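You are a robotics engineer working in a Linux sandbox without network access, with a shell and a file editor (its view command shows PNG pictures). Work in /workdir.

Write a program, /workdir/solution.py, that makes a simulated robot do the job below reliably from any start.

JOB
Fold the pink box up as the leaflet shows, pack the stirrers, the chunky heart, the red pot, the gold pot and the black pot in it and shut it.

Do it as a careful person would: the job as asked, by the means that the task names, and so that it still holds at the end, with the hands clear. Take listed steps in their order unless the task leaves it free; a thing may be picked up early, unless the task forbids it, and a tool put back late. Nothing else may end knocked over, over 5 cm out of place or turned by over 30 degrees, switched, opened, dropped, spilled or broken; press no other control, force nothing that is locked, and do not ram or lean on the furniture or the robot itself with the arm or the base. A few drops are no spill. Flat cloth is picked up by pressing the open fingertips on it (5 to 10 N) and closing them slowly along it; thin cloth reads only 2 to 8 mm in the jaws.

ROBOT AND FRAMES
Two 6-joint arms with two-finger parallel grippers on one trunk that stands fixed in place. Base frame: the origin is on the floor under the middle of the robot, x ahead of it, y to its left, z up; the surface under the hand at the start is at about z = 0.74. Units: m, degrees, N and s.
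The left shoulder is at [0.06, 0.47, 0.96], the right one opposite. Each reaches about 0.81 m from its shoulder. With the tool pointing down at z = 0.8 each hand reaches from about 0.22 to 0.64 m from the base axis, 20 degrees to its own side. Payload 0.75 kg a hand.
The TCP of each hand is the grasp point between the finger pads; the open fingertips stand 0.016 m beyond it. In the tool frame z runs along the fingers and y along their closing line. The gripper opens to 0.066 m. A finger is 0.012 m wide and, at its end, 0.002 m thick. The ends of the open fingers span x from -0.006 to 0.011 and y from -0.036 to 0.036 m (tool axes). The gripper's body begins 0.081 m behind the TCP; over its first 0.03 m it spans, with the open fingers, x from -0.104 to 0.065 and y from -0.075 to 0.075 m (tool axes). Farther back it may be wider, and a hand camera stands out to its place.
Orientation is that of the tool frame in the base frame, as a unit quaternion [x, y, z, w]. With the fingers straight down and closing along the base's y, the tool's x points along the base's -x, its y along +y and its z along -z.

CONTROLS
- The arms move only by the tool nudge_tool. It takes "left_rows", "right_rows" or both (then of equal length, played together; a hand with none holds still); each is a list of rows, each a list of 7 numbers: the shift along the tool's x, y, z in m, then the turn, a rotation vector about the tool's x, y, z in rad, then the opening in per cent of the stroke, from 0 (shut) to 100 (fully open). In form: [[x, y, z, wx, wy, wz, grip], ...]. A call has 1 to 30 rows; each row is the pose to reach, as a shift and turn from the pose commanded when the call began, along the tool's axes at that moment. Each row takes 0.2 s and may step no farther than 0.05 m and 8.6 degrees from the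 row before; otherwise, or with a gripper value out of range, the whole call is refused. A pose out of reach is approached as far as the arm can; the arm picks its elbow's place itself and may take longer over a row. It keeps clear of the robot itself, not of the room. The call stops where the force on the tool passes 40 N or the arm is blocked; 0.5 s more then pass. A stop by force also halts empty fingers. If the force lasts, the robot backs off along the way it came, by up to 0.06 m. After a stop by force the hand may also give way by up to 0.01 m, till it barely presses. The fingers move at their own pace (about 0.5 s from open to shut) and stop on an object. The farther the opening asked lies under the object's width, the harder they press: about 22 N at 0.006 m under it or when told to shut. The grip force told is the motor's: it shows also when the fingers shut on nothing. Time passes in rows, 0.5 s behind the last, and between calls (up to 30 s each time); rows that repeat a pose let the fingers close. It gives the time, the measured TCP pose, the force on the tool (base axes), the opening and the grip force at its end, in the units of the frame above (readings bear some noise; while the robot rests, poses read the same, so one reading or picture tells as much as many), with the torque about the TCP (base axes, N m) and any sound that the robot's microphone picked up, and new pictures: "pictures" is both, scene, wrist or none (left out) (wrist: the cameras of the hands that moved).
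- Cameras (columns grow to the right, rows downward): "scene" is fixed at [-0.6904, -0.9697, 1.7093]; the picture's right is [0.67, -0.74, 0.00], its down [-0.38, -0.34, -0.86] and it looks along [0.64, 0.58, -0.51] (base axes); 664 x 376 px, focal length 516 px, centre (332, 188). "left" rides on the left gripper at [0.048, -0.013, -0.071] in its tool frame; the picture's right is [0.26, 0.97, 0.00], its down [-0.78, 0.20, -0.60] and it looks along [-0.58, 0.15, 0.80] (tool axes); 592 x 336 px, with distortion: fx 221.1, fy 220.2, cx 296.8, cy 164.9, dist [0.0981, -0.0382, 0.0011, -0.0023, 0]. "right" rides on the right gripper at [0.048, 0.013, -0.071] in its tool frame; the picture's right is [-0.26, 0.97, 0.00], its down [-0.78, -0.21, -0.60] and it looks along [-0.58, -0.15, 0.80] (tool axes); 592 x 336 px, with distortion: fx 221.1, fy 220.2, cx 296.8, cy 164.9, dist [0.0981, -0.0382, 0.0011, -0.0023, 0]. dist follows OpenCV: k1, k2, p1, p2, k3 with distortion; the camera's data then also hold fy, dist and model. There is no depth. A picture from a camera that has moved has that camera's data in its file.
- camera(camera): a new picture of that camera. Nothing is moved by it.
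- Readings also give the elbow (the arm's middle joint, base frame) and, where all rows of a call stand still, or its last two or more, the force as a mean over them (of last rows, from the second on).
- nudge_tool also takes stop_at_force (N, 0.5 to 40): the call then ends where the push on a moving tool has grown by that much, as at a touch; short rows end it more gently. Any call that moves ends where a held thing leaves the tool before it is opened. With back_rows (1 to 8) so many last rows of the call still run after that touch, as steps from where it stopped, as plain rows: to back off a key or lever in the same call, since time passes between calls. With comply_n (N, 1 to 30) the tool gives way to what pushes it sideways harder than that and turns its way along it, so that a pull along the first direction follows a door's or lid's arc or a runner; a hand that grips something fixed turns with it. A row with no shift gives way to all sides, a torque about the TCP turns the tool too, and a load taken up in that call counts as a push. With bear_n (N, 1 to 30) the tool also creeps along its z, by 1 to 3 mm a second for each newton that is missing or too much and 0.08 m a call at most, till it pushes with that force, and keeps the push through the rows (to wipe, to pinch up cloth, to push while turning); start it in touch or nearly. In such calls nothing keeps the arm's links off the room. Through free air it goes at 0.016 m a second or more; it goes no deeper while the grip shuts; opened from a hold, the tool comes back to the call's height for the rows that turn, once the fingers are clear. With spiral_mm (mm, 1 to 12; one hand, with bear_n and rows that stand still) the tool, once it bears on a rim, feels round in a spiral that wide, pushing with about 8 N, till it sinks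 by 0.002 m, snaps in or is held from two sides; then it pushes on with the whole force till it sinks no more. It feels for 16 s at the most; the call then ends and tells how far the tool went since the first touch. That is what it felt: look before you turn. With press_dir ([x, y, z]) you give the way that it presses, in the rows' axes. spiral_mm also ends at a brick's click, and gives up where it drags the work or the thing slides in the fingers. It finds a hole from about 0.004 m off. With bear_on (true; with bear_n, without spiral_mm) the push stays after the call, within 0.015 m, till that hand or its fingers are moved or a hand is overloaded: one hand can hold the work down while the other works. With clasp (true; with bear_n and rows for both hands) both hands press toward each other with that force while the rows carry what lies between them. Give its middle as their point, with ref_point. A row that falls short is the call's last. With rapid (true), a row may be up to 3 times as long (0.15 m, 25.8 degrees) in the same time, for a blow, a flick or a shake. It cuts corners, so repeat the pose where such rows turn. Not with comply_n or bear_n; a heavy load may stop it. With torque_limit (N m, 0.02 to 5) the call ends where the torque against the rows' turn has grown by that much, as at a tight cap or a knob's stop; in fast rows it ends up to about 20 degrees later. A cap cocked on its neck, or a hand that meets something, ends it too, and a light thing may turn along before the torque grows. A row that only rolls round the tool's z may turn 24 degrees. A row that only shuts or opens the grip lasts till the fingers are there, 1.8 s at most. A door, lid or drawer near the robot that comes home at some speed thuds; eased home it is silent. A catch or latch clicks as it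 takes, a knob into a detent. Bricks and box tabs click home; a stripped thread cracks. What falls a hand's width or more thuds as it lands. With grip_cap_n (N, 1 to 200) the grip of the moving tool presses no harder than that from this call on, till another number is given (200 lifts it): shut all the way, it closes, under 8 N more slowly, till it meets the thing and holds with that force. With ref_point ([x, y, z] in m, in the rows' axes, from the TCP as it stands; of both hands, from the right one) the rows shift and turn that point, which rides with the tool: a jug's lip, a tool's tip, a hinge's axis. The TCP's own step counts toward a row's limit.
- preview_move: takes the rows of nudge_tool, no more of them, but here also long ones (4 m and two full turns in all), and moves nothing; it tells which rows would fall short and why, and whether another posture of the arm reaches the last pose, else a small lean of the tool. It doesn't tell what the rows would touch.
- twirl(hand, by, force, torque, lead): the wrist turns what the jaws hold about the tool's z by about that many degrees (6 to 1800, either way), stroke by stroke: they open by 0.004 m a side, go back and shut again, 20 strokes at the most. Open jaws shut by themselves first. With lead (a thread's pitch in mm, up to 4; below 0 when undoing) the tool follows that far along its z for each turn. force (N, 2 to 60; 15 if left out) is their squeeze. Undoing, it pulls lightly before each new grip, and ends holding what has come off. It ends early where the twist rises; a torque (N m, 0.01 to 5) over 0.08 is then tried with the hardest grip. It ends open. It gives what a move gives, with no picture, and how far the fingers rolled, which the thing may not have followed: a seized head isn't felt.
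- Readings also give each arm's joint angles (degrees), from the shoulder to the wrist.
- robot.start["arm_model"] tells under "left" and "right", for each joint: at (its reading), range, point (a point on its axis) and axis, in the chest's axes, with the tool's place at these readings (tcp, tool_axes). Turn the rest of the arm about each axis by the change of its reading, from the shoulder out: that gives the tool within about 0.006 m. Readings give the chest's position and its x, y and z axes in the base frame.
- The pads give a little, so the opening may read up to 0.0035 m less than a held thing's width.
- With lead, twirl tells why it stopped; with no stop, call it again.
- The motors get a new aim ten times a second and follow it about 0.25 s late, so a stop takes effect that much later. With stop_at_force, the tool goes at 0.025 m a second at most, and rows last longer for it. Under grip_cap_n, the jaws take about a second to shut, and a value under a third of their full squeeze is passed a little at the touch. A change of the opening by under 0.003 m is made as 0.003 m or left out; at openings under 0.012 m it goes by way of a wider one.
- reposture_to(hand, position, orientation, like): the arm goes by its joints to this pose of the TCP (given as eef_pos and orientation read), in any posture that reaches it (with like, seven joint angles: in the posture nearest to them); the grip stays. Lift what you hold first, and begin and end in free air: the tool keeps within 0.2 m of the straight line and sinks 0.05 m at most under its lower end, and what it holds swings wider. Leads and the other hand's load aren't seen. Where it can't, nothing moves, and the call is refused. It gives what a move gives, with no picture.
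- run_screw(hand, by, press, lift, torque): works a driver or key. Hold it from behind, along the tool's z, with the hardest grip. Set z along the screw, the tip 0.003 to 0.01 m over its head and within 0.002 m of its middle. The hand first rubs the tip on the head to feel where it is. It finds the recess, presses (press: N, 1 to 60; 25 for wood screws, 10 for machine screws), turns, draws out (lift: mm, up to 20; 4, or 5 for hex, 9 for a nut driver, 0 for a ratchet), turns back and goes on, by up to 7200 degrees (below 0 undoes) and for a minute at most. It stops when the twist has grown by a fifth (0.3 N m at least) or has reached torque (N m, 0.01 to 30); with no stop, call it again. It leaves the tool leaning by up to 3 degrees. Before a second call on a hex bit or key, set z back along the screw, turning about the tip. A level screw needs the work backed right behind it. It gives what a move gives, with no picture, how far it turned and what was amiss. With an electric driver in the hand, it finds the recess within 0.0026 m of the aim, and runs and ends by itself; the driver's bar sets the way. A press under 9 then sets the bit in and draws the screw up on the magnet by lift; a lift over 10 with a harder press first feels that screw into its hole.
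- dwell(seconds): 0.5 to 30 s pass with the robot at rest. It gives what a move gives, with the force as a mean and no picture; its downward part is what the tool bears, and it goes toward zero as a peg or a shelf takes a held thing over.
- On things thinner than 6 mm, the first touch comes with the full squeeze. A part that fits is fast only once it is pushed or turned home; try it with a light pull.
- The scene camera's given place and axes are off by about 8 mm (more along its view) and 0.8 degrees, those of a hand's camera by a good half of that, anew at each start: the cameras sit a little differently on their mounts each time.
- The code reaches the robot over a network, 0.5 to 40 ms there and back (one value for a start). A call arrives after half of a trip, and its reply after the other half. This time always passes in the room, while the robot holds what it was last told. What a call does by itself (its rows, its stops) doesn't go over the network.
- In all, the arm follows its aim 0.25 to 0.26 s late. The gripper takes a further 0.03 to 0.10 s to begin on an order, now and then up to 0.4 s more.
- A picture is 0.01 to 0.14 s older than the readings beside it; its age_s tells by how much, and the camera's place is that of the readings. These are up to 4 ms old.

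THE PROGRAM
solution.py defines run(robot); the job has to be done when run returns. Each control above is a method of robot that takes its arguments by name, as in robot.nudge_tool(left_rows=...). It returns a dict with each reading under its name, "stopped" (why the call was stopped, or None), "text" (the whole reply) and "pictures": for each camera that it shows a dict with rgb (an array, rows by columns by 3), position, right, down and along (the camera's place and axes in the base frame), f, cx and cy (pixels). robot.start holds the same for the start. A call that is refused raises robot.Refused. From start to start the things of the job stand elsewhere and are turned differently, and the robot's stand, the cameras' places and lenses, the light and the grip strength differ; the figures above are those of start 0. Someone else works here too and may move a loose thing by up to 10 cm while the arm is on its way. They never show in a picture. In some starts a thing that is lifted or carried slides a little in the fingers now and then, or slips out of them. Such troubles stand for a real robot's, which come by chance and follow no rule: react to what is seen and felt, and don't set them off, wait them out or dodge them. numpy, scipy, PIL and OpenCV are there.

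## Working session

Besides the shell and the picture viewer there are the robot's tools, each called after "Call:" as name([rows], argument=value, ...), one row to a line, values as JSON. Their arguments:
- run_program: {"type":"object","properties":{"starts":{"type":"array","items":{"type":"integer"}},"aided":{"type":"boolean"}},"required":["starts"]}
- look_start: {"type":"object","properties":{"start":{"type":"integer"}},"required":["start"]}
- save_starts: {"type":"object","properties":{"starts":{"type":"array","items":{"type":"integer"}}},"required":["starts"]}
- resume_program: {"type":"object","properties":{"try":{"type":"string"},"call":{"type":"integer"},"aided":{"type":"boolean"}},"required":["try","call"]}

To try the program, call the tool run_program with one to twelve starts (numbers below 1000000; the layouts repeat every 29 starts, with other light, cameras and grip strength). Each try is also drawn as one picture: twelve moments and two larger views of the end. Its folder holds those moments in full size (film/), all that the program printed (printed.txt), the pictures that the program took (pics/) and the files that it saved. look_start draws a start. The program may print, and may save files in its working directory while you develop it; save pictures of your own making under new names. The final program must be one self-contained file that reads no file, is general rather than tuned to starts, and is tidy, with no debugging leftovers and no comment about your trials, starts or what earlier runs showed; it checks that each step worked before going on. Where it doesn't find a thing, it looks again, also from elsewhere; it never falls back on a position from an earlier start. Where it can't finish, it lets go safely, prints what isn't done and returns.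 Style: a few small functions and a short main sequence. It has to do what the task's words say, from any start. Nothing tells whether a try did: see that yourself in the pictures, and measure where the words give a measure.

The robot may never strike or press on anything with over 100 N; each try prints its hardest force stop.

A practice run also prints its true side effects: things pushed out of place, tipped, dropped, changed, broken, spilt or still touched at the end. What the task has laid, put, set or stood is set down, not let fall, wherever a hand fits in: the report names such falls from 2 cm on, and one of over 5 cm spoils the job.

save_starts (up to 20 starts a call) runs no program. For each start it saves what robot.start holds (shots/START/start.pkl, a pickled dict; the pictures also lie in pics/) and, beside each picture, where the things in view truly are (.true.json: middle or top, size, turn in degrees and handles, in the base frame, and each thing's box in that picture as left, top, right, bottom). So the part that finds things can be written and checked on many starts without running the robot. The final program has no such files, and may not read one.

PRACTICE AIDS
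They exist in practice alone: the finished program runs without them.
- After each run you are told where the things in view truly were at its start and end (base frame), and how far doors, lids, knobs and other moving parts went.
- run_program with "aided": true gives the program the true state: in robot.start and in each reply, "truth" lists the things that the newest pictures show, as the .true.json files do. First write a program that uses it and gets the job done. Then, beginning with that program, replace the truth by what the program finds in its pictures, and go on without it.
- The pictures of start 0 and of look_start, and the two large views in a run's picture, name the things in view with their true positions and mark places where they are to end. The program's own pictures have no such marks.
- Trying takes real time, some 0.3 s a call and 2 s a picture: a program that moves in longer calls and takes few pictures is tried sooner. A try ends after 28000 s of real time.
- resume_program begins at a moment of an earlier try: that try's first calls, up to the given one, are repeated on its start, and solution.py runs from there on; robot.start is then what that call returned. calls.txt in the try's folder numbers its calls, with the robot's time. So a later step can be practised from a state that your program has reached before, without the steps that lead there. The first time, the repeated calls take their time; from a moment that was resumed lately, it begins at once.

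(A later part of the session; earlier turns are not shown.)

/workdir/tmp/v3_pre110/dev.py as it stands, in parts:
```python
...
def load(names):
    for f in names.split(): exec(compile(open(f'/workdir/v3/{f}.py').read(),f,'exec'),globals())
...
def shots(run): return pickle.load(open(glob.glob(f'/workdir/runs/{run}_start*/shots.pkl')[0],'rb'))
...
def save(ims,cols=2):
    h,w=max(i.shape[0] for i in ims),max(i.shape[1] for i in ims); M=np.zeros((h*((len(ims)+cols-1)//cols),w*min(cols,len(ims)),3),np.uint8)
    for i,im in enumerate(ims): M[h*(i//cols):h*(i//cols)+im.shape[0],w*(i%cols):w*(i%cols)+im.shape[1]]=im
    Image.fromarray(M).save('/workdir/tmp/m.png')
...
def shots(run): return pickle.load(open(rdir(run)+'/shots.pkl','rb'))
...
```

Call:
run_program(starts=[176,182,47,48,61,62,63,64,65,66], aided=true)

```text
start 176: the program ran to its end; ended at 1434 s after 724 calls; force stops 1, the hardest at 40 N; side effects: none; picture: runs/111_start176/film.png
truly, at the start (base frame, m): pink box middle [0.379, -0.1, 0.741], turned 153.0 degrees; stirrers middle [0.325, 0.311, 0.748], turned -90.0 degrees; pink box inside top [0.379, -0.102, 0.743], turned 153.0 degrees; chunky heart middle [0.402, 0.305, 0.749], turned -86.0 degrees; red pot middle [0.394, 0.149, 0.755], turned -108.0 degrees; gold pot middle [0.52, 0.116, 0.755], turned 116.0 degrees; black pot middle [0.525, 0.27, 0.755], turned 175.0 degrees; pink box right side middle [0.27, -0.045, 0.741], turned to 0.0 degrees (shut 90.0, open 0.0); pink box right back ear middle [0.22, -0.145, 0.741], turned to 0.0 degrees (shut 90.0, open 0.0); pink box right front ear middle [0.321, 0.055, 0.741], turned to -0.0 degrees (shut 90.0, open 0.0); pink box back wall middle [0.329,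 -0.201, 0.741], turned to -0.0 degrees (shut 90.0, open 0.0); pink box front wall middle [0.43, 0.0, 0.741], turned to -0.0 degrees (shut 90.0, open 0.0); pink box wall top middle [0.443, 0.026, 0.741], turned to -0.0 degrees (shut 90.0, open 0.0); pink box inner wall middle [0.455, 0.051, 0.741], turned to -0.0 degrees (shut 90.0, open 0.0); pink box right lid wing middle [0.18, -0.249, 0.741], turned to 0.0 degrees (shut 90.0, open 0.0); pink box left side middle [0.489, -0.155, 0.741], turned to 0.0 degrees (shut 90.0, open 0.0)
truly, at the end (base frame, m): pink box back wall middle [0.38, -0.155, 0.767], turned to 87.7 degrees (shut 90.0, open 0.0); pink box wall top middle [0.381, 0.016, 0.793], turned to 89.3 degrees (shut 90.0, open 0.0); pink box lid middle [0.381, -0.074, 0.789], turned to 94.7 degrees (shut 90.0, open 0.0); pink box right lid wing middle [0.29, -0.071, 0.769], turned to 92.9 degrees (shut 90.0, open 0.0); pink box right side middle [0.284, -0.066, 0.767], turned to 89.7 degrees (shut 90.0, open 0.0); pink box front wall middle [0.381, 0.02, 0.767], turned to 89.5 degrees (shut 90.0, open 0.0); pink box inner wall middle [0.381, 0.013, 0.767], turned to 91.1 degrees (shut 90.0, open 0.0); pink box left side middle [0.477, -0.068, 0.767], turned to 89.7 degrees (shut 90.0, open 0.0); box leaflet middle [0.677, -0.13, 0.873], turned -84.0 degrees
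truly, parts that move: pink box right side turns from 90 (shut) to 0 (open) degrees: 0 at the start, 0 to 133 on the way, 89.7 at the end; pink box right back ear turns from 90 (shut) to 0 (open) degrees: 0 at the start, -1 to 147.9 on the way, 89.5 at the end; pink box right front ear turns from 90 (shut) to 0 (open) degrees: -0 at the start, -0.9 to 148.2 on the way, 89.6 at the end; pink box back wall turns from 90 (shut) to 0 (open) degrees: -0 at the start, -0.2 to 90.5 on the way, 87.7 at the end; pink box front wall turns from 90 (shut) to 0 (open) degrees: -0 at the start, -2.4 to 90.8 on the way, 89.5 at the end; pink box wall top turns from 90 (shut) to 0 (open) degrees: -0 at the start, -0.5 to 91.9 on the way, 89.3 at the end; pink box inner wall turns from 90 (shut) to 0 (open) degrees: -0 at the start, -1.2 to 109.8 on the way, 91.1 at the end; pink box right lid wing turns from 90 (shut) to 0 (open) degrees: 0 at the start, 0 to 156.9 on the way, 92.9 at the end
ended

start 182: the program ran to its end; ended at 1516 s after 743 calls; force stops 0; side effects: none; picture: runs/111_start182/film.png
truly, at the start (base frame, m): pink box middle [0.33, -0.06, 0.741], turned 152.0 degrees; stirrers middle [0.371, 0.363, 0.748], turned -174.0 degrees; pink box inside top [0.33, -0.062, 0.743], turned 152.0 degrees; chunky heart middle [0.565, 0.283, 0.749], turned 124.0 degrees; red pot middle [0.477, 0.354, 0.755], turned -44.0 degrees; gold pot middle [0.345, 0.183, 0.755], turned -3.0 degrees; black pot middle [0.472, 0.25, 0.755], turned 11.0 degrees; pink box right side middle [0.222, -0.003, 0.741], turned to 0.0 degrees (shut 90.0, open 0.0); pink box right front ear middle [0.275, 0.096, 0.741], turned to -0.0 degrees (shut 90.0, open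 0.0); pink box front wall middle [0.383, 0.039, 0.741], turned to -0.0 degrees (shut 90.0, open 0.0); pink box wall top middle [0.396, 0.065, 0.741], turned to -0.0 degrees (shut 90.0, open 0.0); pink box inner wall middle [0.41, 0.09, 0.741], turned to -0.0 degrees (shut 90.0, open 0.0); pink box back wall middle [0.278, -0.159, 0.741], turned to -0.0 degrees (shut 90.0, open 0.0); pink box left side middle [0.438, -0.117, 0.741], turned to 0.0 degrees (shut 90.0, open 0.0); pink box left front ear middle [0.491, -0.018, 0.741], turned to -0.0 degrees (shut 90.0, open 0.0); pink box left back ear middle [0.386, -0.216, 0.741], turned to 0.0 degrees (shut 90.0, open 0.0)
truly, at the end (base frame, m): pink box back wall middle [0.377, -0.155, 0.767], turned to 87.7 degrees (shut 90.0, open 0.0); pink box lid middle [0.377, -0.075, 0.789], turned to 94.6 degrees (shut 90.0, open 0.0); pink box wall top middle [0.377, 0.016, 0.793], turned to 88.9 degrees (shut 90.0, open 0.0); pink box right lid wing middle [0.285, -0.072, 0.769], turned to 90.9 degrees (shut 90.0, open 0.0); pink box right side middle [0.28, -0.067, 0.767], turned to 89.7 degrees (shut 90.0, open 0.0); pink box front wall middle [0.377, 0.019, 0.767], turned to 89.4 degrees (shut 90.0, open 0.0); pink box inner wall middle [0.377, 0.012, 0.768], turned to 90.3 degrees (shut 90.0, open 0.0); pink box left side middle [0.473, -0.068, 0.767], turned to 89.7 degrees (shut 90.0, open 0.0)
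truly, parts that move: pink box right side turns from 90 (shut) to 0 (open) degrees: 0 at the start, 0 to 129.9 on the way, 89.7 at the end; pink box right front ear turns from 90 (shut) to 0 (open) degrees: -0 at the start, -0.1 to 147.6 on the way, 89.6 at the end; pink box front wall turns from 90 (shut) to 0 (open) degrees: -0 at the start, -1.8 to 90.9 on the way, 89.4 at the end; pink box wall top turns from 90 (shut) to 0 (open) degrees: -0 at the start, -0.4 to 92.4 on the way, 88.9 at the end; pink box inner wall turns from 90 (shut) to 0 (open) degrees: -0 at the start, -1.4 to 110.2 on the way, 90.3 at the end; pink box back wall turns from 90 (shut) to 0 (open) degrees: -0 at the start, -0.3 to 90.5 on the way, 87.7 at the end; pink box left side turns from 90 (shut) to 0 (open) degrees: 0 at the start, 0 to 141.7 on the way, 89.7 at the end; pink box left front ear turns from 90 (shut) to 0 (open) degrees: -0 at the start, -15.9 to 146.2 on the way, 89.6 at the end
ended

start 47: the program ran to its end; ended at 1635 s after 823 calls; force stops 0; side effects: none; picture: runs/111_start47/film.png
truly, at the start (base frame, m): pink box middle [0.412, -0.142, 0.741], turned -169.0 degrees; pink box inside top [0.412, -0.144, 0.743], turned -169.0 degrees; chunky heart middle [0.376, 0.243, 0.749], turned -104.0 degrees; red pot middle [0.318, 0.14, 0.755], turned -164.0 degrees; gold pot middle [0.58, 0.227, 0.755], turned 98.0 degrees; black pot middle [0.396, 0.155, 0.755], turned -22.0 degrees; pink box front wall middle [0.391, -0.032, 0.741], turned to -0.0 degrees (shut 90.0, open 0.0); pink box right front ear middle [0.271, -0.054, 0.741], turned to -0.0 degrees (shut 90.0, open 0.0); pink box right side middle [0.292, -0.165, 0.741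], turned to 0.0 degrees (shut 90.0, open 0.0); pink box wall top middle [0.386, -0.003, 0.741], turned to -0.0 degrees (shut 90.0, open 0.0); pink box inner wall middle [0.381, 0.024, 0.741], turned to -0.0 degrees (shut 90.0, open 0.0); pink box back wall middle [0.432, -0.253, 0.741], turned to -0.0 degrees (shut 90.0, open 0.0); pink box right back ear middle [0.312, -0.274, 0.741], turned to 0.0 degrees (shut 90.0, open 0.0); pink box left front ear middle [0.511, -0.009, 0.741], turned to -0.0 degrees (shut 90.0, open 0.0); pink box left side middle [0.532, -0.12, 0.741], turned to 0.0 degrees (shut 90.0, open 0.0); pink box left back ear middle [0.552, -0.23, 0.741], turned to 0.0 degrees (shut 90.0, open 0.0)
truly, at the end (base frame, m): pink box middle [0.283, 0.064, 0.741], turned -173.0 degrees; stirrers middle [0.246, 0.083, 0.751], turned 70.0 degrees; pink box inside top [0.283, 0.063, 0.743], turned -173.0 degrees; chunky heart middle [0.325, 0.03, 0.752], turned -8.0 degrees; red pot middle [0.271, 0.007, 0.758], turned -98.0 degrees; gold pot middle [0.318, 0.109, 0.758], turned 41.0 degrees; black pot middle [0.276, 0.068, 0.758], turned 23.0 degrees; pink box wall top middle [0.273, 0.147, 0.793], turned to 90.4 degrees (shut 90.0, open 0.0); pink box front wall middle [0.272, 0.151, 0.767], turned to 89.4 degrees (shut 90.0, open 0.0); pink box lid flap middle [0.291, 0.003, 0.945], turned to 60.4 degrees (shut 90.0, open 0.0); pink box lid middle [0.295, -0.035, 0.86], turned to 53.5 degrees (shut 90.0, open 0.0); pink box left side middle [0.379, 0.076, 0.767], turned to 89.5 degrees (shut 90.0, open 0.0); pink box left lid wing middle [0.382, -0.005, 0.859], turned to 95.3 degrees (shut 90.0, open 0.0); pink box right lid wing middle [0.203,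 -0.027, 0.859], turned to 93.8 degrees (shut 90.0, open 0.0); pink box right side middle [0.187, 0.053, 0.767], turned to 90.4 degrees (shut 90.0, open 0.0); pink box back wall middle [0.296, -0.038, 0.761], turned to 49.9 degrees (shut 90.0, open 0.0)
truly, parts that move: pink box front wall turns from 90 (shut) to 0 (open) degrees: -0 at the start, -2.3 to 90.7 on the way, 89.4 at the end; pink box right front ear turns from 90 (shut) to 0 (open) degrees: -0 at the start, -1 to 147.9 on the way, 89.6 at the end; pink box right side turns from 90 (shut) to 0 (open) degrees: 0 at the start, 0 to 132.3 on the way, 90.4 at the end; pink box wall top turns from 90 (shut) to 0 (open) degrees: -0 at the start, -0.5 to 94 on the way, 90.4 at the end; pink box inner wall turns from 90 (shut) to 0 (open) degrees: -0 at the start, -1.1 to 109.1 on the way, 88.8 at the end; pink box back wall turns from 90 (shut) to 0 (open) degrees: -0 at the start, -1 to 90.5 on the way, 49.9 at the end; pink box right back ear turns from 90 (shut) to 0 (open) degrees: 0 at the start, -1 to 148.3 on the way, 88 at the end; pink box left front ear turns from 90 (shut) to 0 (open) degrees: -0 at the start, -17.7 to 147.1 on the way, 89.6 at the end
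ended

start 48: the program ran to its end; ended at 1419 s after 702 calls; force stops 2, the hardest at 42 N; side effects: none; picture: runs/111_start48/film.png
truly, at the start (base frame, m): pink box middle [0.397, -0.094, 0.741], turned 152.0 degrees; stirrers middle [0.526, 0.32, 0.748], turned 136.0 degrees; pink box inside top [0.396, -0.095, 0.743], turned 152.0 degrees; chunky heart middle [0.501, 0.216, 0.749], turned -38.0 degrees; red pot middle [0.421, 0.242, 0.755], turned 65.0 degrees; gold pot middle [0.396, 0.323, 0.755], turned -111.0 degrees; black pot middle [0.333, 0.239, 0.755], turned -169.0 degrees; pink box right side middle [0.289, -0.037, 0.741], turned to 0.0 degrees (shut 90.0, open 0.0); pink box right front ear middle [0.341, 0.063, 0.741], turned to -0.0 degrees (shut 90.0, open 0.0); pink box right back ear middle [0.237, -0.136, 0.741], turned to 0.0 degrees (shut 90.0, open 0.0); pink box front wall middle [0.449, 0.005, 0.741], turned to -0.0 degrees (shut 90.0, open 0.0); pink box wall top middle [0.463, 0.031, 0.741], turned to -0.0 degrees (shut 90.0, open 0.0); pink box back wall middle [0.344, -0.193, 0.741], turned to -0.0 degrees (shut 90.0, open 0.0); pink box inner wall middle [0.476, 0.056, 0.741], turned to -0.0 degrees (shut 90.0, open 0.0); pink box right lid wing middle [0.194, -0.238, 0.741], turned to 0.0 degrees (shut 90.0, open 0.0); pink box left side middle [0.505, -0.151, 0.741], turned to 0.0 degrees (shut 90.0, open 0.0)
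truly, at the end (base frame, m): pink box back wall middle [0.369, -0.157, 0.767], turned to 87.6 degrees (shut 90.0, open 0.0); pink box lid middle [0.368, -0.076, 0.789], turned to 94.7 degrees (shut 90.0, open 0.0); pink box wall top middle [0.367, 0.015, 0.793], turned to 90.3 degrees (shut 90.0, open 0.0); pink box right lid wing middle [0.276, -0.074, 0.769], turned to 91.6 degrees (shut 90.0, open 0.0); pink box right side middle [0.271, -0.07, 0.767], turned to 89.7 degrees (shut 90.0, open 0.0); pink box front wall middle [0.367, 0.018, 0.767], turned to 89.4 degrees (shut 90.0, open 0.0); pink box inner wall middle [0.367, 0.011, 0.767], turned to 88.9 degrees (shut 90.0, open 0.0); pink box left side middle [0.464, -0.068, 0.767], turned to 89.7 degrees (shut 90.0, open 0.0)
truly, parts that move: pink box right side turns from 90 (shut) to 0 (open) degrees: 0 at the start, 0 to 134.4 on the way, 89.7 at the end; pink box right front ear turns from 90 (shut) to 0 (open) degrees: -0 at the start, -0.8 to 147.6 on the way, 89.6 at the end; pink box right back ear turns from 90 (shut) to 0 (open) degrees: 0 at the start, -0.5 to 148 on the way, 89.5 at the end; pink box front wall turns from 90 (shut) to 0 (open) degrees: -0 at the start, -1.2 to 90.7 on the way, 89.4 at the end; pink box wall top turns from 90 (shut) to 0 (open) degrees: -0 at the start, -0.4 to 93.9 on the way, 90.3 at the end; pink box back wall turns from 90 (shut) to 0 (open) degrees: -0 at the start, -0.5 to 90.5 on the way, 87.6 at the end; pink box inner wall turns from 90 (shut) to 0 (open) degrees: -0 at the start, -1.4 to 109.5 on the way, 88.9 at the end; pink box right lid wing turns from 90 (shut) to 0 (open) degrees: 0 at the start, 0 to 154.6 on the way, 91.6 at the end
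ended

start 61: the program ran to its end; ended at 1361 s after 677 calls; force stops 0; side effects: none; picture: runs/111_start61/film.png
truly, at the start (base frame, m): pink box middle [0.4, -0.047, 0.741], turned 162.0 degrees; stirrers middle [0.488, 0.292, 0.748], turned -86.0 degrees; pink box inside top [0.4, -0.048, 0.743], turned 162.0 degrees; chunky heart middle [0.306, 0.36, 0.749], turned -64.0 degrees; red pot middle [0.431, 0.301, 0.755], turned -57.0 degrees; gold pot middle [0.351, 0.206, 0.755], turned 49.0 degrees; black pot middle [0.558, 0.278, 0.755], turned 60.0 degrees; pink box right side middle [0.284, -0.01, 0.741], turned to 0.0 degrees (shut 90.0, open 0.0); pink box right front ear middle [0.318, 0.097, 0.741], turned to -0.0 degrees (shut 90.0, open 0.0); pink box right back ear middle [0.25, -0.116, 0.741], turned to 0.0 degrees (shut 90.0, open 0.0); pink box front wall middle [0.434, 0.06, 0.741], turned to -0.0 degrees (shut 90.0, open 0.0); pink box wall top middle [0.443, 0.088, 0.741], turned to -0.0 degrees (shut 90.0, open 0.0); pink box back wall middle [0.366, -0.154, 0.741], turned to -0.0 degrees (shut 90.0, open 0.0); pink box inner wall middle [0.451, 0.115, 0.741], turned to -0.0 degrees (shut 90.0, open 0.0); pink box right lid wing middle [0.226, -0.225, 0.741], turned to 0.0 degrees (shut 90.0, open 0.0); pink box left side middle [0.517, -0.084, 0.741], turned to 0.0 degrees (shut 90.0, open 0.0)
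truly, at the end (base frame, m): pink box back wall middle [0.37, -0.153, 0.767], turned to 87.6 degrees (shut 90.0, open 0.0); pink box lid middle [0.371, -0.073, 0.789], turned to 94.6 degrees (shut 90.0, open 0.0); pink box right lid wing middle [0.28, -0.07, 0.769], turned to 92.8 degrees (shut 90.0, open 0.0); pink box wall top middle [0.371, 0.018, 0.793], turned to 89.6 degrees (shut 90.0, open 0.0); pink box right side middle [0.274, -0.065, 0.767], turned to 89.7 degrees (shut 90.0, open 0.0); pink box front wall middle [0.371, 0.021, 0.767], turned to 89.4 degrees (shut 90.0, open 0.0); pink box inner wall middle [0.371, 0.014, 0.767], turned to 89.6 degrees (shut 90.0, open 0.0); pink box left side middle [0.467, -0.066, 0.767], turned to 89.7 degrees (shut 90.0, open 0.0)
truly, parts that move: pink box right side turns from 90 (shut) to 0 (open) degrees: 0 at the start, 0 to 133.7 on the way, 89.7 at the end; pink box right front ear turns from 90 (shut) to 0 (open) degrees: -0 at the start, -0.2 to 148.2 on the way, 89.6 at the end; pink box right back ear turns from 90 (shut) to 0 (open) degrees: 0 at the start, -0.1 to 147.4 on the way, 89.5 at the end; pink box front wall turns from 90 (shut) to 0 (open) degrees: -0 at the start, -1.4 to 90.9 on the way, 89.4 at the end; pink box wall top turns from 90 (shut) to 0 (open) degrees: -0 at the start, -0.3 to 93.2 on the way, 89.6 at the end; pink box back wall turns from 90 (shut) to 0 (open) degrees: -0 at the start, -0.9 to 90.5 on the way, 87.6 at the end; pink box inner wall turns from 90 (shut) to 0 (open) degrees: -0 at the start, -1.4 to 110 on the way, 89.6 at the end; pink box right lid wing turns from 90 (shut) to 0 (open) degrees: 0 at the start, 0 to 158.7 on the way, 92.8 at the end
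ended

start 62: the program ran to its end; ended at 1485 s after 737 calls; force stops 0; side effects: none; picture: runs/111_start62/film.png
truly, at the start (base frame, m): pink box middle [0.428, -0.074, 0.741], turned -180.0 degrees; stirrers middle [0.353, 0.224, 0.748], turned 93.0 degrees; pink box inside top [0.428, -0.076, 0.743], turned -180.0 degrees; chunky heart middle [0.371, 0.36, 0.749], turned 138.0 degrees; red pot middle [0.527, 0.258, 0.755], turned 6.0 degrees; gold pot middle [0.601, 0.267, 0.755], turned 123.0 degrees; black pot middle [0.541, 0.185, 0.755], turned -5.0 degrees; pink box right front ear middle [0.306, 0.038, 0.741], turned to -0.0 degrees (shut 90.0, open 0.0); pink box right side middle [0.306, -0.075, 0.741], turned to 0.0 degrees (shut 90.0, open 0.0); pink box front wall middle [0.428, 0.038, 0.741], turned to -0.0 degrees (shut 90.0, open 0.0); pink box wall top middle [0.428, 0.067, 0.741], turned to -0.0 degrees (shut 90.0, open 0.0); pink box right back ear middle [0.306, -0.186, 0.741], turned to 0.0 degrees (shut 90.0, open 0.0); pink box inner wall middle [0.428, 0.095, 0.741], turned to -0.0 degrees (shut 90.0, open 0.0); pink box back wall middle [0.428, -0.187, 0.741], turned to -0.0 degrees (shut 90.0, open 0.0); pink box left front ear middle [0.55, 0.038, 0.741], turned to -0.0 degrees (shut 90.0, open 0.0); pink box left side middle [0.55, -0.074, 0.741], turned to 0.0 degrees (shut 90.0, open 0.0)
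truly, at the end (base frame, m): pink box back wall middle [0.368, -0.15, 0.767], turned to 87.7 degrees (shut 90.0, open 0.0); pink box lid middle [0.368, -0.07, 0.789], turned to 94.6 degrees (shut 90.0, open 0.0); pink box wall top middle [0.367, 0.021, 0.793], turned to 89.4 degrees (shut 90.0, open 0.0); pink box right lid wing middle [0.277, -0.068, 0.769], turned to 93.3 degrees (shut 90.0, open 0.0); pink box right side middle [0.271, -0.064, 0.767], turned to 89.7 degrees (shut 90.0, open 0.0); pink box front wall middle [0.367, 0.024, 0.767], turned to 89.4 degrees (shut 90.0, open 0.0); pink box inner wall middle [0.367, 0.017, 0.767], turned to 89.8 degrees (shut 90.0, open 0.0); pink box left side middle [0.464, -0.062, 0.767], turned to 89.7 degrees (shut 90.0, open 0.0)
truly, parts that move: pink box right front ear turns from 90 (shut) to 0 (open) degrees: -0 at the start, -1.1 to 148 on the way, 89.6 at the end; pink box right side turns from 90 (shut) to 0 (open) degrees: 0 at the start, 0 to 134.9 on the way, 89.7 at the end; pink box front wall turns from 90 (shut) to 0 (open) degrees: -0 at the start, -1.9 to 90.6 on the way, 89.4 at the end; pink box wall top turns from 90 (shut) to 0 (open) degrees: -0 at the start, -0.3 to 93 on the way, 89.4 at the end; pink box right back ear turns from 90 (shut) to 0 (open) degrees: 0 at the start, -1.1 to 148.1 on the way, 89.5 at the end; pink box inner wall turns from 90 (shut) to 0 (open) degrees: -0 at the start, -0.8 to 109.9 on the way, 89.8 at the end; pink box back wall turns from 90 (shut) to 0 (open) degrees: -0 at the start, -0.8 to 90.5 on the way, 87.7 at the end; pink box left front ear turns from 90 (shut) to 0 (open) degrees: -0 at the start, -17.4 to 145.7 on the way, 89.6 at the end
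ended

start 63: the program ran to its end; ended at 1425 s after 711 calls; force stops 0; side effects: none; picture: runs/111_start63/film.png
truly, at the start (base frame, m): pink box middle [0.396, -0.075, 0.741], turned 149.0 degrees; stirrers middle [0.395, 0.353, 0.748], turned -92.0 degrees; pink box inside top [0.395, -0.077, 0.743], turned 149.0 degrees; chunky heart middle [0.443, 0.194, 0.749], turned -50.0 degrees; red pot middle [0.322, 0.194, 0.755], turned 56.0 degrees; gold pot middle [0.28, 0.344, 0.755], turned 98.0 degrees; black pot middle [0.545, 0.132, 0.755], turned -78.0 degrees; pink box right side middle [0.292, -0.011, 0.741], turned to 0.0 degrees (shut 90.0, open 0.0); pink box right back ear middle [0.234, -0.107, 0.741], turned to 0.0 degrees (shut 90.0, open 0.0); pink box right front ear middle [0.351, 0.085, 0.741], turned to -0.0 degrees (shut 90.0, open 0.0); pink box back wall middle [0.338, -0.171, 0.741], turned to -0.0 degrees (shut 90.0, open 0.0); pink box front wall middle [0.455, 0.021, 0.741], turned to -0.0 degrees (shut 90.0, open 0.0); pink box wall top middle [0.47, 0.045, 0.741], turned to -0.0 degrees (shut 90.0, open 0.0); pink box right lid wing middle [0.185, -0.206, 0.741], turned to 0.0 degrees (shut 90.0, open 0.0); pink box inner wall middle [0.485, 0.07, 0.741], turned to -0.0 degrees (shut 90.0, open 0.0); pink box lid middle [0.282, -0.262, 0.741], turned to 0.0 degrees (shut 90.0, open 0.0)
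truly, at the end (base frame, m): pink box middle [0.379, -0.066, 0.741], turned -179.0 degrees; pink box back wall middle [0.38, -0.153, 0.767], turned to 87.7 degrees (shut 90.0, open 0.0); pink box lid middle [0.38, -0.073, 0.789], turned to 94.6 degrees (shut 90.0, open 0.0); pink box wall top middle [0.379, 0.018, 0.793], turned to 88.4 degrees (shut 90.0, open 0.0); pink box right lid wing middle [0.287, -0.071, 0.769], turned to 88.0 degrees (shut 90.0, open 0.0); pink box right side middle [0.283, -0.067, 0.767], turned to 89.7 degrees (shut 90.0, open 0.0); pink box front wall middle [0.379, 0.021, 0.767], turned to 89.4 degrees (shut 90.0, open 0.0); pink box inner wall middle [0.379, 0.014, 0.768], turned to 90.9 degrees (shut 90.0, open 0.0); pink box left side middle [0.476, -0.065, 0.767], turned to 89.7 degrees (shut 90.0, open 0.0)
truly, parts that move: pink box right side turns from 90 (shut) to 0 (open) degrees: 0 at the start, 0 to 126.8 on the way, 89.7 at the end; pink box right back ear turns from 90 (shut) to 0 (open) degrees: 0 at the start, 0 to 148.1 on the way, 89.5 at the end; pink box right front ear turns from 90 (shut) to 0 (open) degrees: -0 at the start, -0.2 to 147.8 on the way, 89.6 at the end; pink box back wall turns from 90 (shut) to 0 (open) degrees: -0 at the start, -0.3 to 90.5 on the way, 87.7 at the end; pink box front wall turns from 90 (shut) to 0 (open) degrees: -0 at the start, -2.6 to 90.7 on the way, 89.4 at the end; pink box wall top turns from 90 (shut) to 0 (open) degrees: -0 at the start, -0.3 to 92 on the way, 88.4 at the end; pink box right lid wing turns from 90 (shut) to 0 (open) degrees: 0 at the start, 0 to 146.7 on the way, 88 at the end; pink box inner wall turns from 90 (shut) to 0 (open) degrees: -0 at the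 start, -1 to 110 on the way, 90.9 at the end
ended

start 64: the program ran to its end; ended at 1463 s after 734 calls; force stops 0; side effects: none; picture: runs/111_start64/film.png
truly, at the start (base frame, m): pink box middle [0.418, -0.027, 0.741], turned 179.0 degrees; stirrers middle [0.563, 0.289, 0.748], turned -175.0 degrees; pink box inside top [0.418, -0.029, 0.743], turned 179.0 degrees; chunky heart middle [0.38, 0.311, 0.749], turned -162.0 degrees; red pot middle [0.3, 0.184, 0.755], turned 52.0 degrees; gold pot middle [0.284, 0.333, 0.755], turned -79.0 degrees; black pot middle [0.385, 0.194, 0.755], turned 39.0 degrees; pink box right side middle [0.296, -0.025, 0.741], turned to 0.0 degrees (shut 90.0, open 0.0); pink box right front ear middle [0.299, 0.088, 0.741], turned to -0.0 degrees (shut 90.0, open 0.0); pink box right back ear middle [0.294, -0.136, 0.741], turned to 0.0 degrees (shut 90.0, open 0.0); pink box front wall middle [0.421, 0.085, 0.741], turned to -0.0 degrees (shut 90.0, open 0.0); pink box wall top middle [0.421, 0.114, 0.741], turned to -0.0 degrees (shut 90.0, open 0.0); pink box back wall middle [0.416, -0.139, 0.741], turned to -0.0 degrees (shut 90.0, open 0.0); pink box inner wall middle [0.422, 0.142, 0.741], turned to -0.0 degrees (shut 90.0, open 0.0); pink box right lid wing middle [0.302, -0.247, 0.741], turned to 0.0 degrees (shut 90.0, open 0.0); pink box left side middle [0.54, -0.03, 0.741], turned to 0.0 degrees (shut 90.0, open 0.0)
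truly, at the end (base frame, m): pink box back wall middle [0.372, -0.154, 0.767], turned to 87.7 degrees (shut 90.0, open 0.0); pink box lid middle [0.373, -0.073, 0.789], turned to 94.7 degrees (shut 90.0, open 0.0); pink box wall top middle [0.374, 0.017, 0.793], turned to 89.4 degrees (shut 90.0, open 0.0); pink box right lid wing middle [0.282, -0.069, 0.769], turned to 91.5 degrees (shut 90.0, open 0.0); pink box right side middle [0.277, -0.065, 0.767], turned to 89.7 degrees (shut 90.0, open 0.0); pink box front wall middle [0.375, 0.021, 0.767], turned to 89.5 degrees (shut 90.0, open 0.0); pink box inner wall middle [0.374, 0.014, 0.767], turned to 91.1 degrees (shut 90.0, open 0.0); pink box left side middle [0.47, -0.067, 0.767], turned to 89.7 degrees (shut 90.0, open 0.0)
truly, parts that move: pink box right side turns from 90 (shut) to 0 (open) degrees: 0 at the start, 0 to 134.9 on the way, 89.7 at the end; pink box right front ear turns from 90 (shut) to 0 (open) degrees: -0 at the start, -1.4 to 148.1 on the way, 89.6 at the end; pink box right back ear turns from 90 (shut) to 0 (open) degrees: 0 at the start, -1.4 to 146.8 on the way, 89.5 at the end; pink box front wall turns from 90 (shut) to 0 (open) degrees: -0 at the start, -1.2 to 93 on the way, 89.5 at the end; pink box wall top turns from 90 (shut) to 0 (open) degrees: -0 at the start, -0.3 to 92 on the way, 89.4 at the end; pink box back wall turns from 90 (shut) to 0 (open) degrees: -0 at the start, -0.1 to 90.5 on the way, 87.7 at the end; pink box inner wall turns from 90 (shut) to 0 (open) degrees: -0 at the start, -0.7 to 109.7 on the way, 91.1 at the end; pink box right lid wing turns from 90 (shut) to 0 (open) degrees: 0 at the start, 0 to 154.9 on the way, 91.5 at the end
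ended

start 65: the program ran to its end; ended at 1406 s after 707 calls; force stops 1, the hardest at 40 N; side effects: none; picture: runs/111_start65/film.png
truly, at the start (base frame, m): pink box middle [0.414, -0.136, 0.741], turned 170.0 degrees; stirrers middle [0.528, 0.24, 0.748], turned -75.0 degrees; pink box inside top [0.414, -0.138, 0.743], turned 170.0 degrees; chunky heart middle [0.631, 0.252, 0.749], turned 89.0 degrees; red pot middle [0.349, 0.149, 0.755], turned 163.0 degrees; gold pot middle [0.499, 0.35, 0.755], turned 85.0 degrees; black pot middle [0.485, 0.124, 0.755], turned 43.0 degrees; pink box right side middle [0.293, -0.116, 0.741], turned to 0.0 degrees (shut 90.0, open 0.0); pink box right front ear middle [0.312, -0.005, 0.741], turned to -0.0 degrees (shut 90.0, open 0.0); pink box front wall middle [0.433, -0.026, 0.741], turned to -0.0 degrees (shut 90.0, open 0.0); pink box right back ear middle [0.275, -0.226, 0.741], turned to 0.0 degrees (shut 90.0, open 0.0); pink box wall top middle [0.438, 0.003, 0.741], turned to -0.0 degrees (shut 90.0, open 0.0); pink box back wall middle [0.395, -0.247, 0.741], turned to -0.0 degrees (shut 90.0, open 0.0); pink box inner wall middle [0.442, 0.031, 0.741], turned to -0.0 degrees (shut 90.0, open 0.0); pink box left side middle [0.534, -0.157, 0.741], turned to 0.0 degrees (shut 90.0, open 0.0); pink box left front ear middle [0.553, -0.046, 0.741], turned to -0.0 degrees (shut 90.0, open 0.0)
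truly, at the end (base frame, m): pink box middle [0.377, -0.07, 0.741], turned 180.0 degrees; pink box back wall middle [0.377, -0.157, 0.767], turned to 87.7 degrees (shut 90.0, open 0.0); pink box lid middle [0.377, -0.077, 0.789], turned to 94.6 degrees (shut 90.0, open 0.0); pink box wall top middle [0.377, 0.014, 0.793], turned to 89.9 degrees (shut 90.0, open 0.0); pink box right lid wing middle [0.286, -0.074, 0.769], turned to 92.6 degrees (shut 90.0, open 0.0); pink box right side middle [0.281, -0.07, 0.767], turned to 89.7 degrees (shut 90.0, open 0.0); pink box front wall middle [0.377, 0.017, 0.767], turned to 89.4 degrees (shut 90.0, open 0.0); pink box inner wall middle [0.377, 0.01, 0.767], turned to 89.3 degrees (shut 90.0, open 0.0); pink box left side middle [0.474, -0.07, 0.767], turned to 89.7 degrees (shut 90.0, open 0.0)
truly, parts that move: pink box right side turns from 90 (shut) to 0 (open) degrees: 0 at the start, 0 to 127.5 on the way, 89.7 at the end; pink box right front ear turns from 90 (shut) to 0 (open) degrees: -0 at the start, -0.2 to 148.2 on the way, 89.6 at the end; pink box front wall turns from 90 (shut) to 0 (open) degrees: -0 at the start, -1.4 to 91 on the way, 89.4 at the end; pink box right back ear turns from 90 (shut) to 0 (open) degrees: 0 at the start, 0 to 148 on the way, 89.5 at the end; pink box wall top turns from 90 (shut) to 0 (open) degrees: -0 at the start, -0.3 to 93.6 on the way, 89.9 at the end; pink box back wall turns from 90 (shut) to 0 (open) degrees: -0 at the start, -1.3 to 90.5 on the way, 87.7 at the end; pink box inner wall turns from 90 (shut) to 0 (open) degrees: -0 at the start, -1.3 to 109.7 on the way, 89.3 at the end; pink box left side turns from 90 (shut) to 0 (open) degrees: 0 at the start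, 0 to 141.2 on the way, 89.7 at the end
ended

start 66: the program ran to its end; ended at 1488 s after 755 calls; force stops 0; side effects: none; picture: runs/111_start66/film.png
truly, at the start (base frame, m): pink box middle [0.33, -0.06, 0.741], turned 152.0 degrees; stirrers middle [0.371, 0.363, 0.748], turned -174.0 degrees; pink box inside top [0.33, -0.062, 0.743], turned 152.0 degrees; chunky heart middle [0.565, 0.283, 0.749], turned 124.0 degrees; red pot middle [0.477, 0.354, 0.755], turned -44.0 degrees; gold pot middle [0.345, 0.183, 0.755], turned -3.0 degrees; black pot middle [0.472, 0.25, 0.755], turned 11.0 degrees; pink box right side middle [0.222, -0.003, 0.741], turned to 0.0 degrees (shut 90.0, open 0.0); pink box right front ear middle [0.275, 0.096, 0.741], turned to -0.0 degrees (shut 90.0, open 0.0); pink box front wall middle [0.383, 0.039, 0.741], turned to -0.0 degrees (shut 90.0, open 0.0); pink box wall top middle [0.396, 0.065, 0.741], turned to -0.0 degrees (shut 90.0, open 0.0); pink box inner wall middle [0.41, 0.09, 0.741], turned to -0.0 degrees (shut 90.0, open 0.0); pink box back wall middle [0.278, -0.159, 0.741], turned to -0.0 degrees (shut 90.0, open 0.0); pink box left side middle [0.438, -0.117, 0.741], turned to 0.0 degrees (shut 90.0, open 0.0); pink box left front ear middle [0.491, -0.018, 0.741], turned to -0.0 degrees (shut 90.0, open 0.0); pink box left back ear middle [0.386, -0.216, 0.741], turned to 0.0 degrees (shut 90.0, open 0.0)
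truly, at the end (base frame, m): pink box back wall middle [0.376, -0.153, 0.767], turned to 87.7 degrees (shut 90.0, open 0.0); pink box lid middle [0.376, -0.072, 0.789], turned to 94.6 degrees (shut 90.0, open 0.0); pink box wall top middle [0.377, 0.018, 0.793], turned to 89.3 degrees (shut 90.0, open 0.0); pink box right lid wing middle [0.286, -0.069, 0.769], turned to 94.7 degrees (shut 90.0, open 0.0); pink box right side middle [0.28, -0.065, 0.767], turned to 89.7 degrees (shut 90.0, open 0.0); pink box front wall middle [0.377, 0.022, 0.767], turned to 89.4 degrees (shut 90.0, open 0.0); pink box inner wall middle [0.377, 0.014, 0.768], turned to 89.9 degrees (shut 90.0, open 0.0); pink box left side middle [0.473, -0.066, 0.767], turned to 89.7 degrees (shut 90.0, open 0.0)
truly, parts that move: pink box right side turns from 90 (shut) to 0 (open) degrees: 0 at the start, 0 to 132 on the way, 89.7 at the end; pink box right front ear turns from 90 (shut) to 0 (open) degrees: -0 at the start, -0.6 to 148.2 on the way, 89.6 at the end; pink box front wall turns from 90 (shut) to 0 (open) degrees: -0 at the start, -1.8 to 90.7 on the way, 89.4 at the end; pink box wall top turns from 90 (shut) to 0 (open) degrees: -0 at the start, -0.3 to 92.9 on the way, 89.3 at the end; pink box inner wall turns from 90 (shut) to 0 (open) degrees: -0 at the start, -1.2 to 109.8 on the way, 89.9 at the end; pink box back wall turns from 90 (shut) to 0 (open) degrees: -0 at the start, -0.4 to 90.5 on the way, 87.7 at the end; pink box left side turns from 90 (shut) to 0 (open) degrees: 0 at the start, 0 to 142.6 on the way, 89.7 at the end; pink box left front ear turns from 90 (shut) to 0 (open) degrees: -0 at the start, -18 to 146.1 on the way, 89.6 at the end
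ended
```

```bash
cd /workdir; sed -n '/SNAP shut_lid/,$p' runs/111_start47/log.txt | cut -c1-200; sed -n '/SNAP crease_lid/,/SNAP pack/p' runs/111_start47/log.txt | tail -12 | cut -c1-160; grep -E "limit|SHORT|RETRY|OFF" runs/111*/log.txt | cut -c1-150
```

```text
== SNAP shut_lid 778
[780] #104r 0.79 [372 -70 180] [-3 -7 -1] BW:35/35 L:-1/-1
[782] #105l 0.85 [374 -71 180] [-1 -8 -1] 
[793] #106l 0.76 [373 -68 180] [-2 -5 -1] BW:91/90 LF:61/59 L:64/64
[796]    flap pushed [ 0.0009 -0.0803  0.0923] LF=84 
[797]    lid down [-0.0032 -0.073   0.0586] BW=87 L=84 LF=101 
[801] #107l 0.75 [374 -68 180] [-2 -6 -1] BW:87/87 LF:93/92 L:85/85
flap tip -0.07595151643699877 0.03162883465270017
[805]    lid pressed [-0.0019 -0.0611  0.0615] L=89 
OFF 810 left [0.0095 0.0001 0.0034]
OFF 812 left [0.0105 0.0025 0.0025]
[813] #108l 0.78 [274  48 181] [-2 -4 -1] BW:90/87 LF:61/60 L:81/80
SHORT 815 ["left hand out of reach, approached as far as the arm can: row 7 (row 7: the arm would meet the robot's body; short by 0.016 m and 0.0 degrees)"]
OFF 816 left [ 0.0269 -0.0273  0.0028]
SHORT 818 ["left hand out of reach, approached as far as the arm can: row 2 (row 2: the arm would meet the robot's body; short by 0.005 m and 0.0 degrees)"]
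OFF 819 left [ 0.0257 -0.0251  0.0047]
[820] #109l 0.73 [284  59 186] [ 1 -5 -1] BW:100/87 LF:92/60 L:80/80
== SNAP end 823
real 903 cpu 91
[603] #56r 0.74 [422 -72 180] [-3  7 -1] LF:26/26
[608]    seat floor 3.6 gap 47.7/48.1 0.1  t34
[615]    stroke 44 5.5 LF=76 t34
[620] #57r 0.77 [421 -68 181] [-4  8  0] LF:43/43
[625]    seat floor 3.7 gap 56.9/58.0 0.0  t34
[630]    over 103 0.2 LF=102 t34
[635] #58r 0.78 [422 -67 181] [-4  8  0] LF:60/60
[637] #59r 0.82 [424 -66 180] [-2  9 -1] T:1 BW:35/34
[645] #60r 0.81 [373 -70 180] [-2 -6 -1] T:0 BW:34/35
[647] #61r 0.80 [373 -71 180] [-2 -7 -1] LLW:96/96
[649] #62r 0.78 [373 -70 180] [-2 -6 -1] RLW:94/94
== SNAP pack_things 649
runs/111_start176/log.txt:STOP 104 stopped in row 2 (right hand): the force on the tool passed its limit at 40 N (the reading
runs/111_start182/log.txt:SHORT 27 ["right hand out of reach, approached as far as the arm can: row 8 (row 8: the arm would meet the robot's body; sho
runs/111_start182/log.txt:OFF 28 right [ 0.0138 -0.0157  0.0207]
runs/111_start182/log.txt:SHORT 30 ["right hand out of reach, approached as far as the arm can: row 1 (row 1: the arm would meet the robot's body; sho
runs/111_start182/log.txt:OFF 31 right [ 0.014  -0.0143  0.0195]
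runs/111_start47/log.txt:OFF 810 left [0.0095 0.0001 0.0034]
runs/111_start47/log.txt:OFF 812 left [0.0105 0.0025 0.0025]
runs/111_start47/log.txt:SHORT 815 ["left hand out of reach, approached as far as the arm can: row 7 (row 7: the arm would meet the robot's body; shor
runs/111_start47/log.txt:OFF 816 left [ 0.0269 -0.0273  0.0028]
runs/111_start47/log.txt:SHORT 818 ["left hand out of reach, approached as far as the arm can: row 2 (row 2: the arm would meet the robot's body; shor
runs/111_start47/log.txt:OFF 819 left [ 0.0257 -0.0251  0.0047]
runs/111_start48/log.txt:STOP 458 stopped in row 2 (right hand): the force on the tool passed its limit at 42 N (the reading
runs/111_start48/log.txt:STOP 462 stopped in row 6 (right hand): the force on the tool passed its limit at 40 N (the reading
runs/111_start61/log.txt:OFF 641 right [0.001  0.0012 0.0059]
runs/111_start65/log.txt:STOP 488 stopped in row 2 (right hand): the force on the tool passed its limit at 40 N (the reading
runs/111_start66/log.txt:SHORT 27 ["right hand out of reach, approached as far as the arm can: row 8 (row 8: the arm would meet the robot's body; shor
runs/111_start66/log.txt:OFF 28 right [ 0.0141 -0.0136  0.0204]
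runs/111_start66/log.txt:SHORT 30 ["right hand out of reach, approached as far as the arm can: row 2 (row 2: the arm would meet the robot's body; shor
runs/111_start66/log.txt:OFF 31 right [ 0.0154 -0.0127  0.0199]
```

View /workdir/runs/111_start47/film.png

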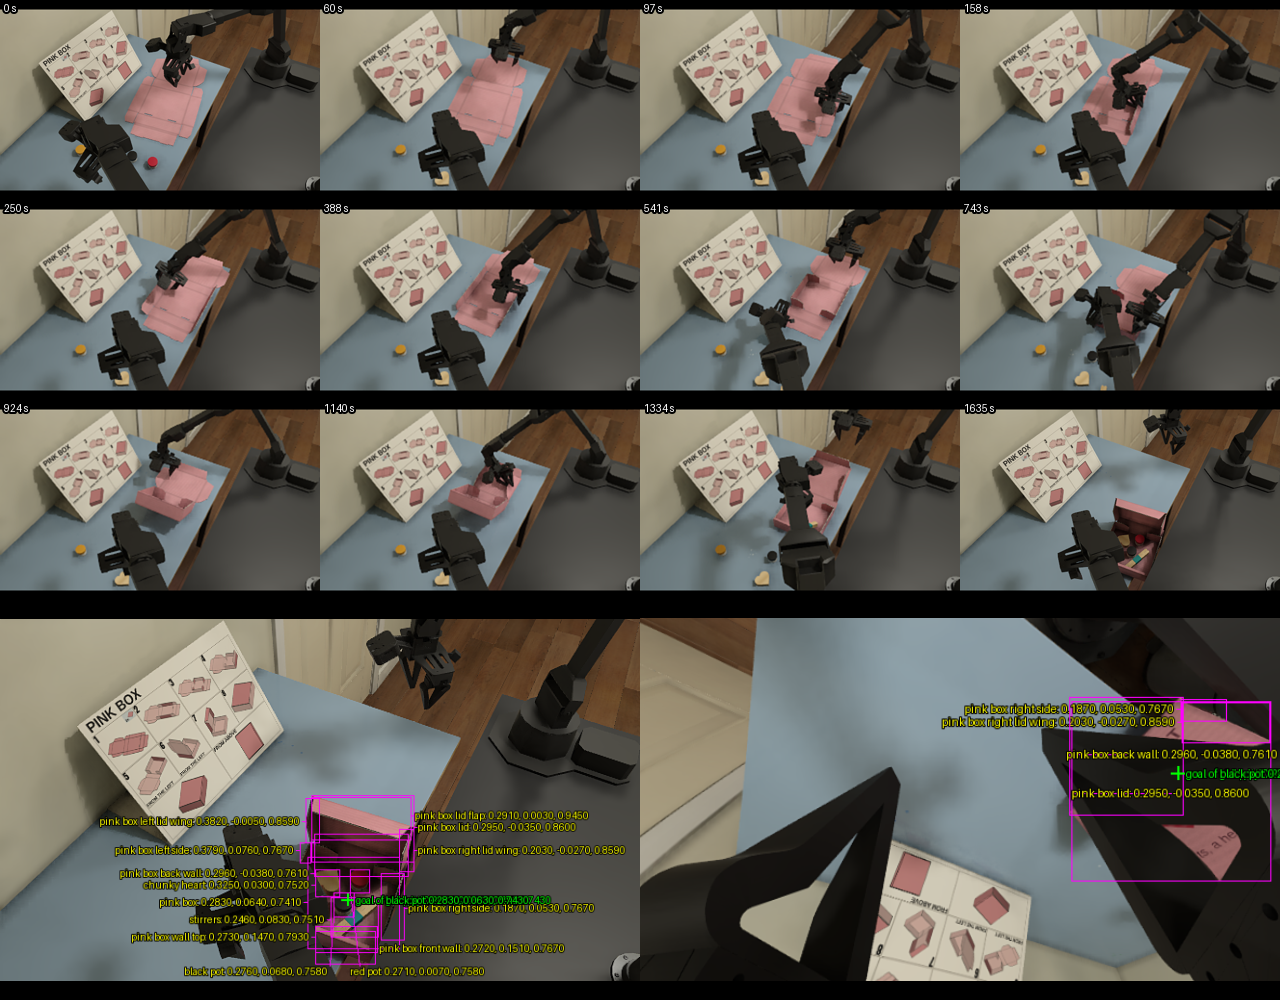

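```bash
cd /workdir && sed -n '/SNAP pack_things/,/SNAP shut_lid/p' runs/111_start47/log.txt | cut -c1-170; grep -h "lid pressed" runs/111*/log.txt runs/09[79]*/log.txt; python3 - <<'EOF'
import pickle, numpy as np
from PIL import Image
S=pickle.load(open('runs/111_start47/shots.pkl','rb'))
ids=[i for i,s in enumerate(S) if i>=100]
m=Image.new('RGB',(592*3,336*3))
for k,i in enumerate([101,102,103,104,105,106,107,108,109]):
    m.paste(Image.fromarray(S[i]['pic']['rgb']),(592*(k%3),336*(k//3)))
m.save('tmp/m.png')
EOF
```

```text
== SNAP pack_things 649
[651] #63 stir 0.27 [219  11] (([ -64, -269]), 0)
[653] #64 stir 0.23 [715  90] (([ 432, -190]), 0)
[655] #65 stir 0.71 [286 278] (([ 3, -2]), 0)
[657] #66l 0.84 [373 -71 180] [-2 -7 -1] 
[659] #67 stir 0.80 [286 279] (([ 3, -1]), 0)
[661] #68 stir 0.70 [288 275] (([ 5, -5]), 0)
[664]    gripped 0.019  
[669]    put 0.0189 [-4.4  7.8  5.5]  
[673] #69l 0.85 [373 -69 180] [-2 -6 -1] 
[675] #70 stir 0.64 [346 -31] (([ 12, -14]), 34) chun 0.68 [370 -11] (([  -6, -254]), 0)
[677] #71 stir 0.57 [327 -36] (([ -7, -19]), 34)
[679] #72 stir 0.28 [219 -10] (([-115,    7]), 34)
[681] #73 stir 0.24 [715  88] (([381, 105]), 34)
[683] #74 stir 0.19 [352 204] (([ 18, 221]), 34)
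[685] #75 stir 0.48 [337 -53] (([  3, -36]), 34)
[687] #76 stir 0.20 [441 -49] (([107, -32]), 34)
[689] #77 stir 0.19 [584 559] (([250, 576]), 34)
[691] #78 stir 0.23 [203 154] (([-131,  171]), 34)
[693] #79 stir 0.61 [338 -29] (([  4, -12]), 34) chun 0.70 [358  -7] (([ -18, -250]), 0)
[695] #80 stir 0.20 [764  84] (([430, 101]), 34)
[697] #81 stir 0.31 [210 593] (([-124,  610]), 34)
[699] #82l 0.82 [373 -71 180] [-2 -8 -1] 
[701] #83 chun 0.56 [356 -26] (([ -20, -269]), 0)
[703] #84 chun 0.45 [321 -24] (([ -55, -267]), 0)
[705] #85 chun 0.92 [379 240] (([ 3, -3]), 0)
[707] #86 chun 0.95 [381 238] (([ 5, -5]), 0)
[710]    gripped 0.0467  
[714]    put 0.0467 [-10.3  16.5   4.8]  
[718] #87l 0.84 [372 -69 180] [-3 -6 -1] 
[720] #88 chun 0.87 [ 414 -110] (([-2, -7]), 0)
[722] #89l 0.84 [372 -69 180] [-3 -6 -1] 
[724] #90 red  0.90 [319 137] (([ 1, -3]), 0)
[726] #91 red  0.94 [320 135] (([ 2, -5]), 0)
[729]    gripped 0.0334  
[733]    put 0.0334 [-6.1 13.6  5.7]  
[737] #92l 0.84 [373 -69 180] [-2 -6 -1] 
[739] #93 red  0.91 [ 357 -121] (([-2, -7]), 0)
[741] #94l 0.83 [373 -69 180] [-2 -6 -1] 
[743] #95 gold 0.88 [584 219] (([ 4, -8]), 0)
[745] #96 gold 0.93 [584 218] (([ 4, -9]), 0)
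[748]    gripped 0.0337  
[752]    put 0.0337 [-3.7  3.6  5.5]  
[756] #97l 0.85 [373 -69 180] [-2 -6 -1] 
[758] #98 gold 0.83 [415 -32] (([ 1, -8]), 0)
[760] #99l 0.83 [372 -69 180] [-3 -6 -1] 
[762] #100 blac 0.77 [397 150] (([ 1, -5]), 0)
[764] #101 blac 0.87 [399 149] (([ 3, -6]), 0)
[767]    gripped 0.0335  
[771]    put 0.0335 [1.  0.4 3.6]  
[775] #102l 0.84 [372 -68 180] [-3 -5 -1] 
[777] #103 blac 0.83 [369 -70] (([ 0, -9]), 0)
== SNAP shut_lid 778
[716]    lid pressed [ 0.0004 -0.067   0.0466] L=95 LF=84 
[735]    lid pressed [ 0.0006 -0.066   0.0486] L=94 LF=85 
[805]    lid pressed [-0.0019 -0.0611  0.0615] L=89 
[694]    lid pressed [ 0.0001 -0.0667  0.0481] L=95 LF=85 
[669]    lid pressed [ 0.002  -0.0653  0.0486] L=94 LF=85 
[729]    lid pressed [-0.0008 -0.0666  0.0501] L=95 LF=85 
[703]    lid pressed [ 0.0018 -0.0654  0.0481] L=95 LF=85 
[726]    lid pressed [ 0.0008 -0.0654  0.0489] L=95 LF=84 
[699]    lid pressed [ 0.0008 -0.0653  0.0499] L=95 LF=85 
[747]    lid pressed [ 0.0012 -0.0649  0.0494] L=94 LF=85 
[736]    lid pressed [ 0.0016 -0.0667  0.0462] L=94 LF=85 
[722]    lid pressed [-0.0002 -0.0665  0.0493] L=95 LF=85 
[725]    lid pressed [ 0.0001 -0.0656  0.0482] L=95 LF=85 
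[703]    lid pressed [ 0.0004 -0.0658  0.0485] L=95 LF=85 
[746]    lid pressed [ 0.0004 -0.0655  0.0498] L=95 LF=84 
[769]    lid pressed [ 0.0028 -0.0662  0.0481]  
[715]    lid pressed [ 0.0009 -0.0673  0.0476] L=94 LF=85 
[709]    lid pressed [ 0.0013 -0.0664  0.0483] L=94 LF=84 
[760]    lid pressed [ 0.0018 -0.0655  0.0477] L=95 LF=85 
[741]    lid pressed [-0.0004 -0.067   0.0479] L=94 LF=85 
[716]    lid pressed [ 0.0011 -0.0653  0.048 ] L=94 LF=84 
[687]    lid pressed [ 0.0025 -0.0654  0.0476] L=94 LF=86 
[712]    lid pressed [ 0.0012 -0.0648  0.0472] L=95 LF=85 
[724]    lid pressed [ 0.0007 -0.0665  0.048 ] L=95 LF=85 
[700]    lid pressed [ 0.0031 -0.066   0.0487] L=95 LF=85 
[741]    lid pressed [ 0.0009 -0.0663  0.0477] BW=88 L=95 LF=85 
```

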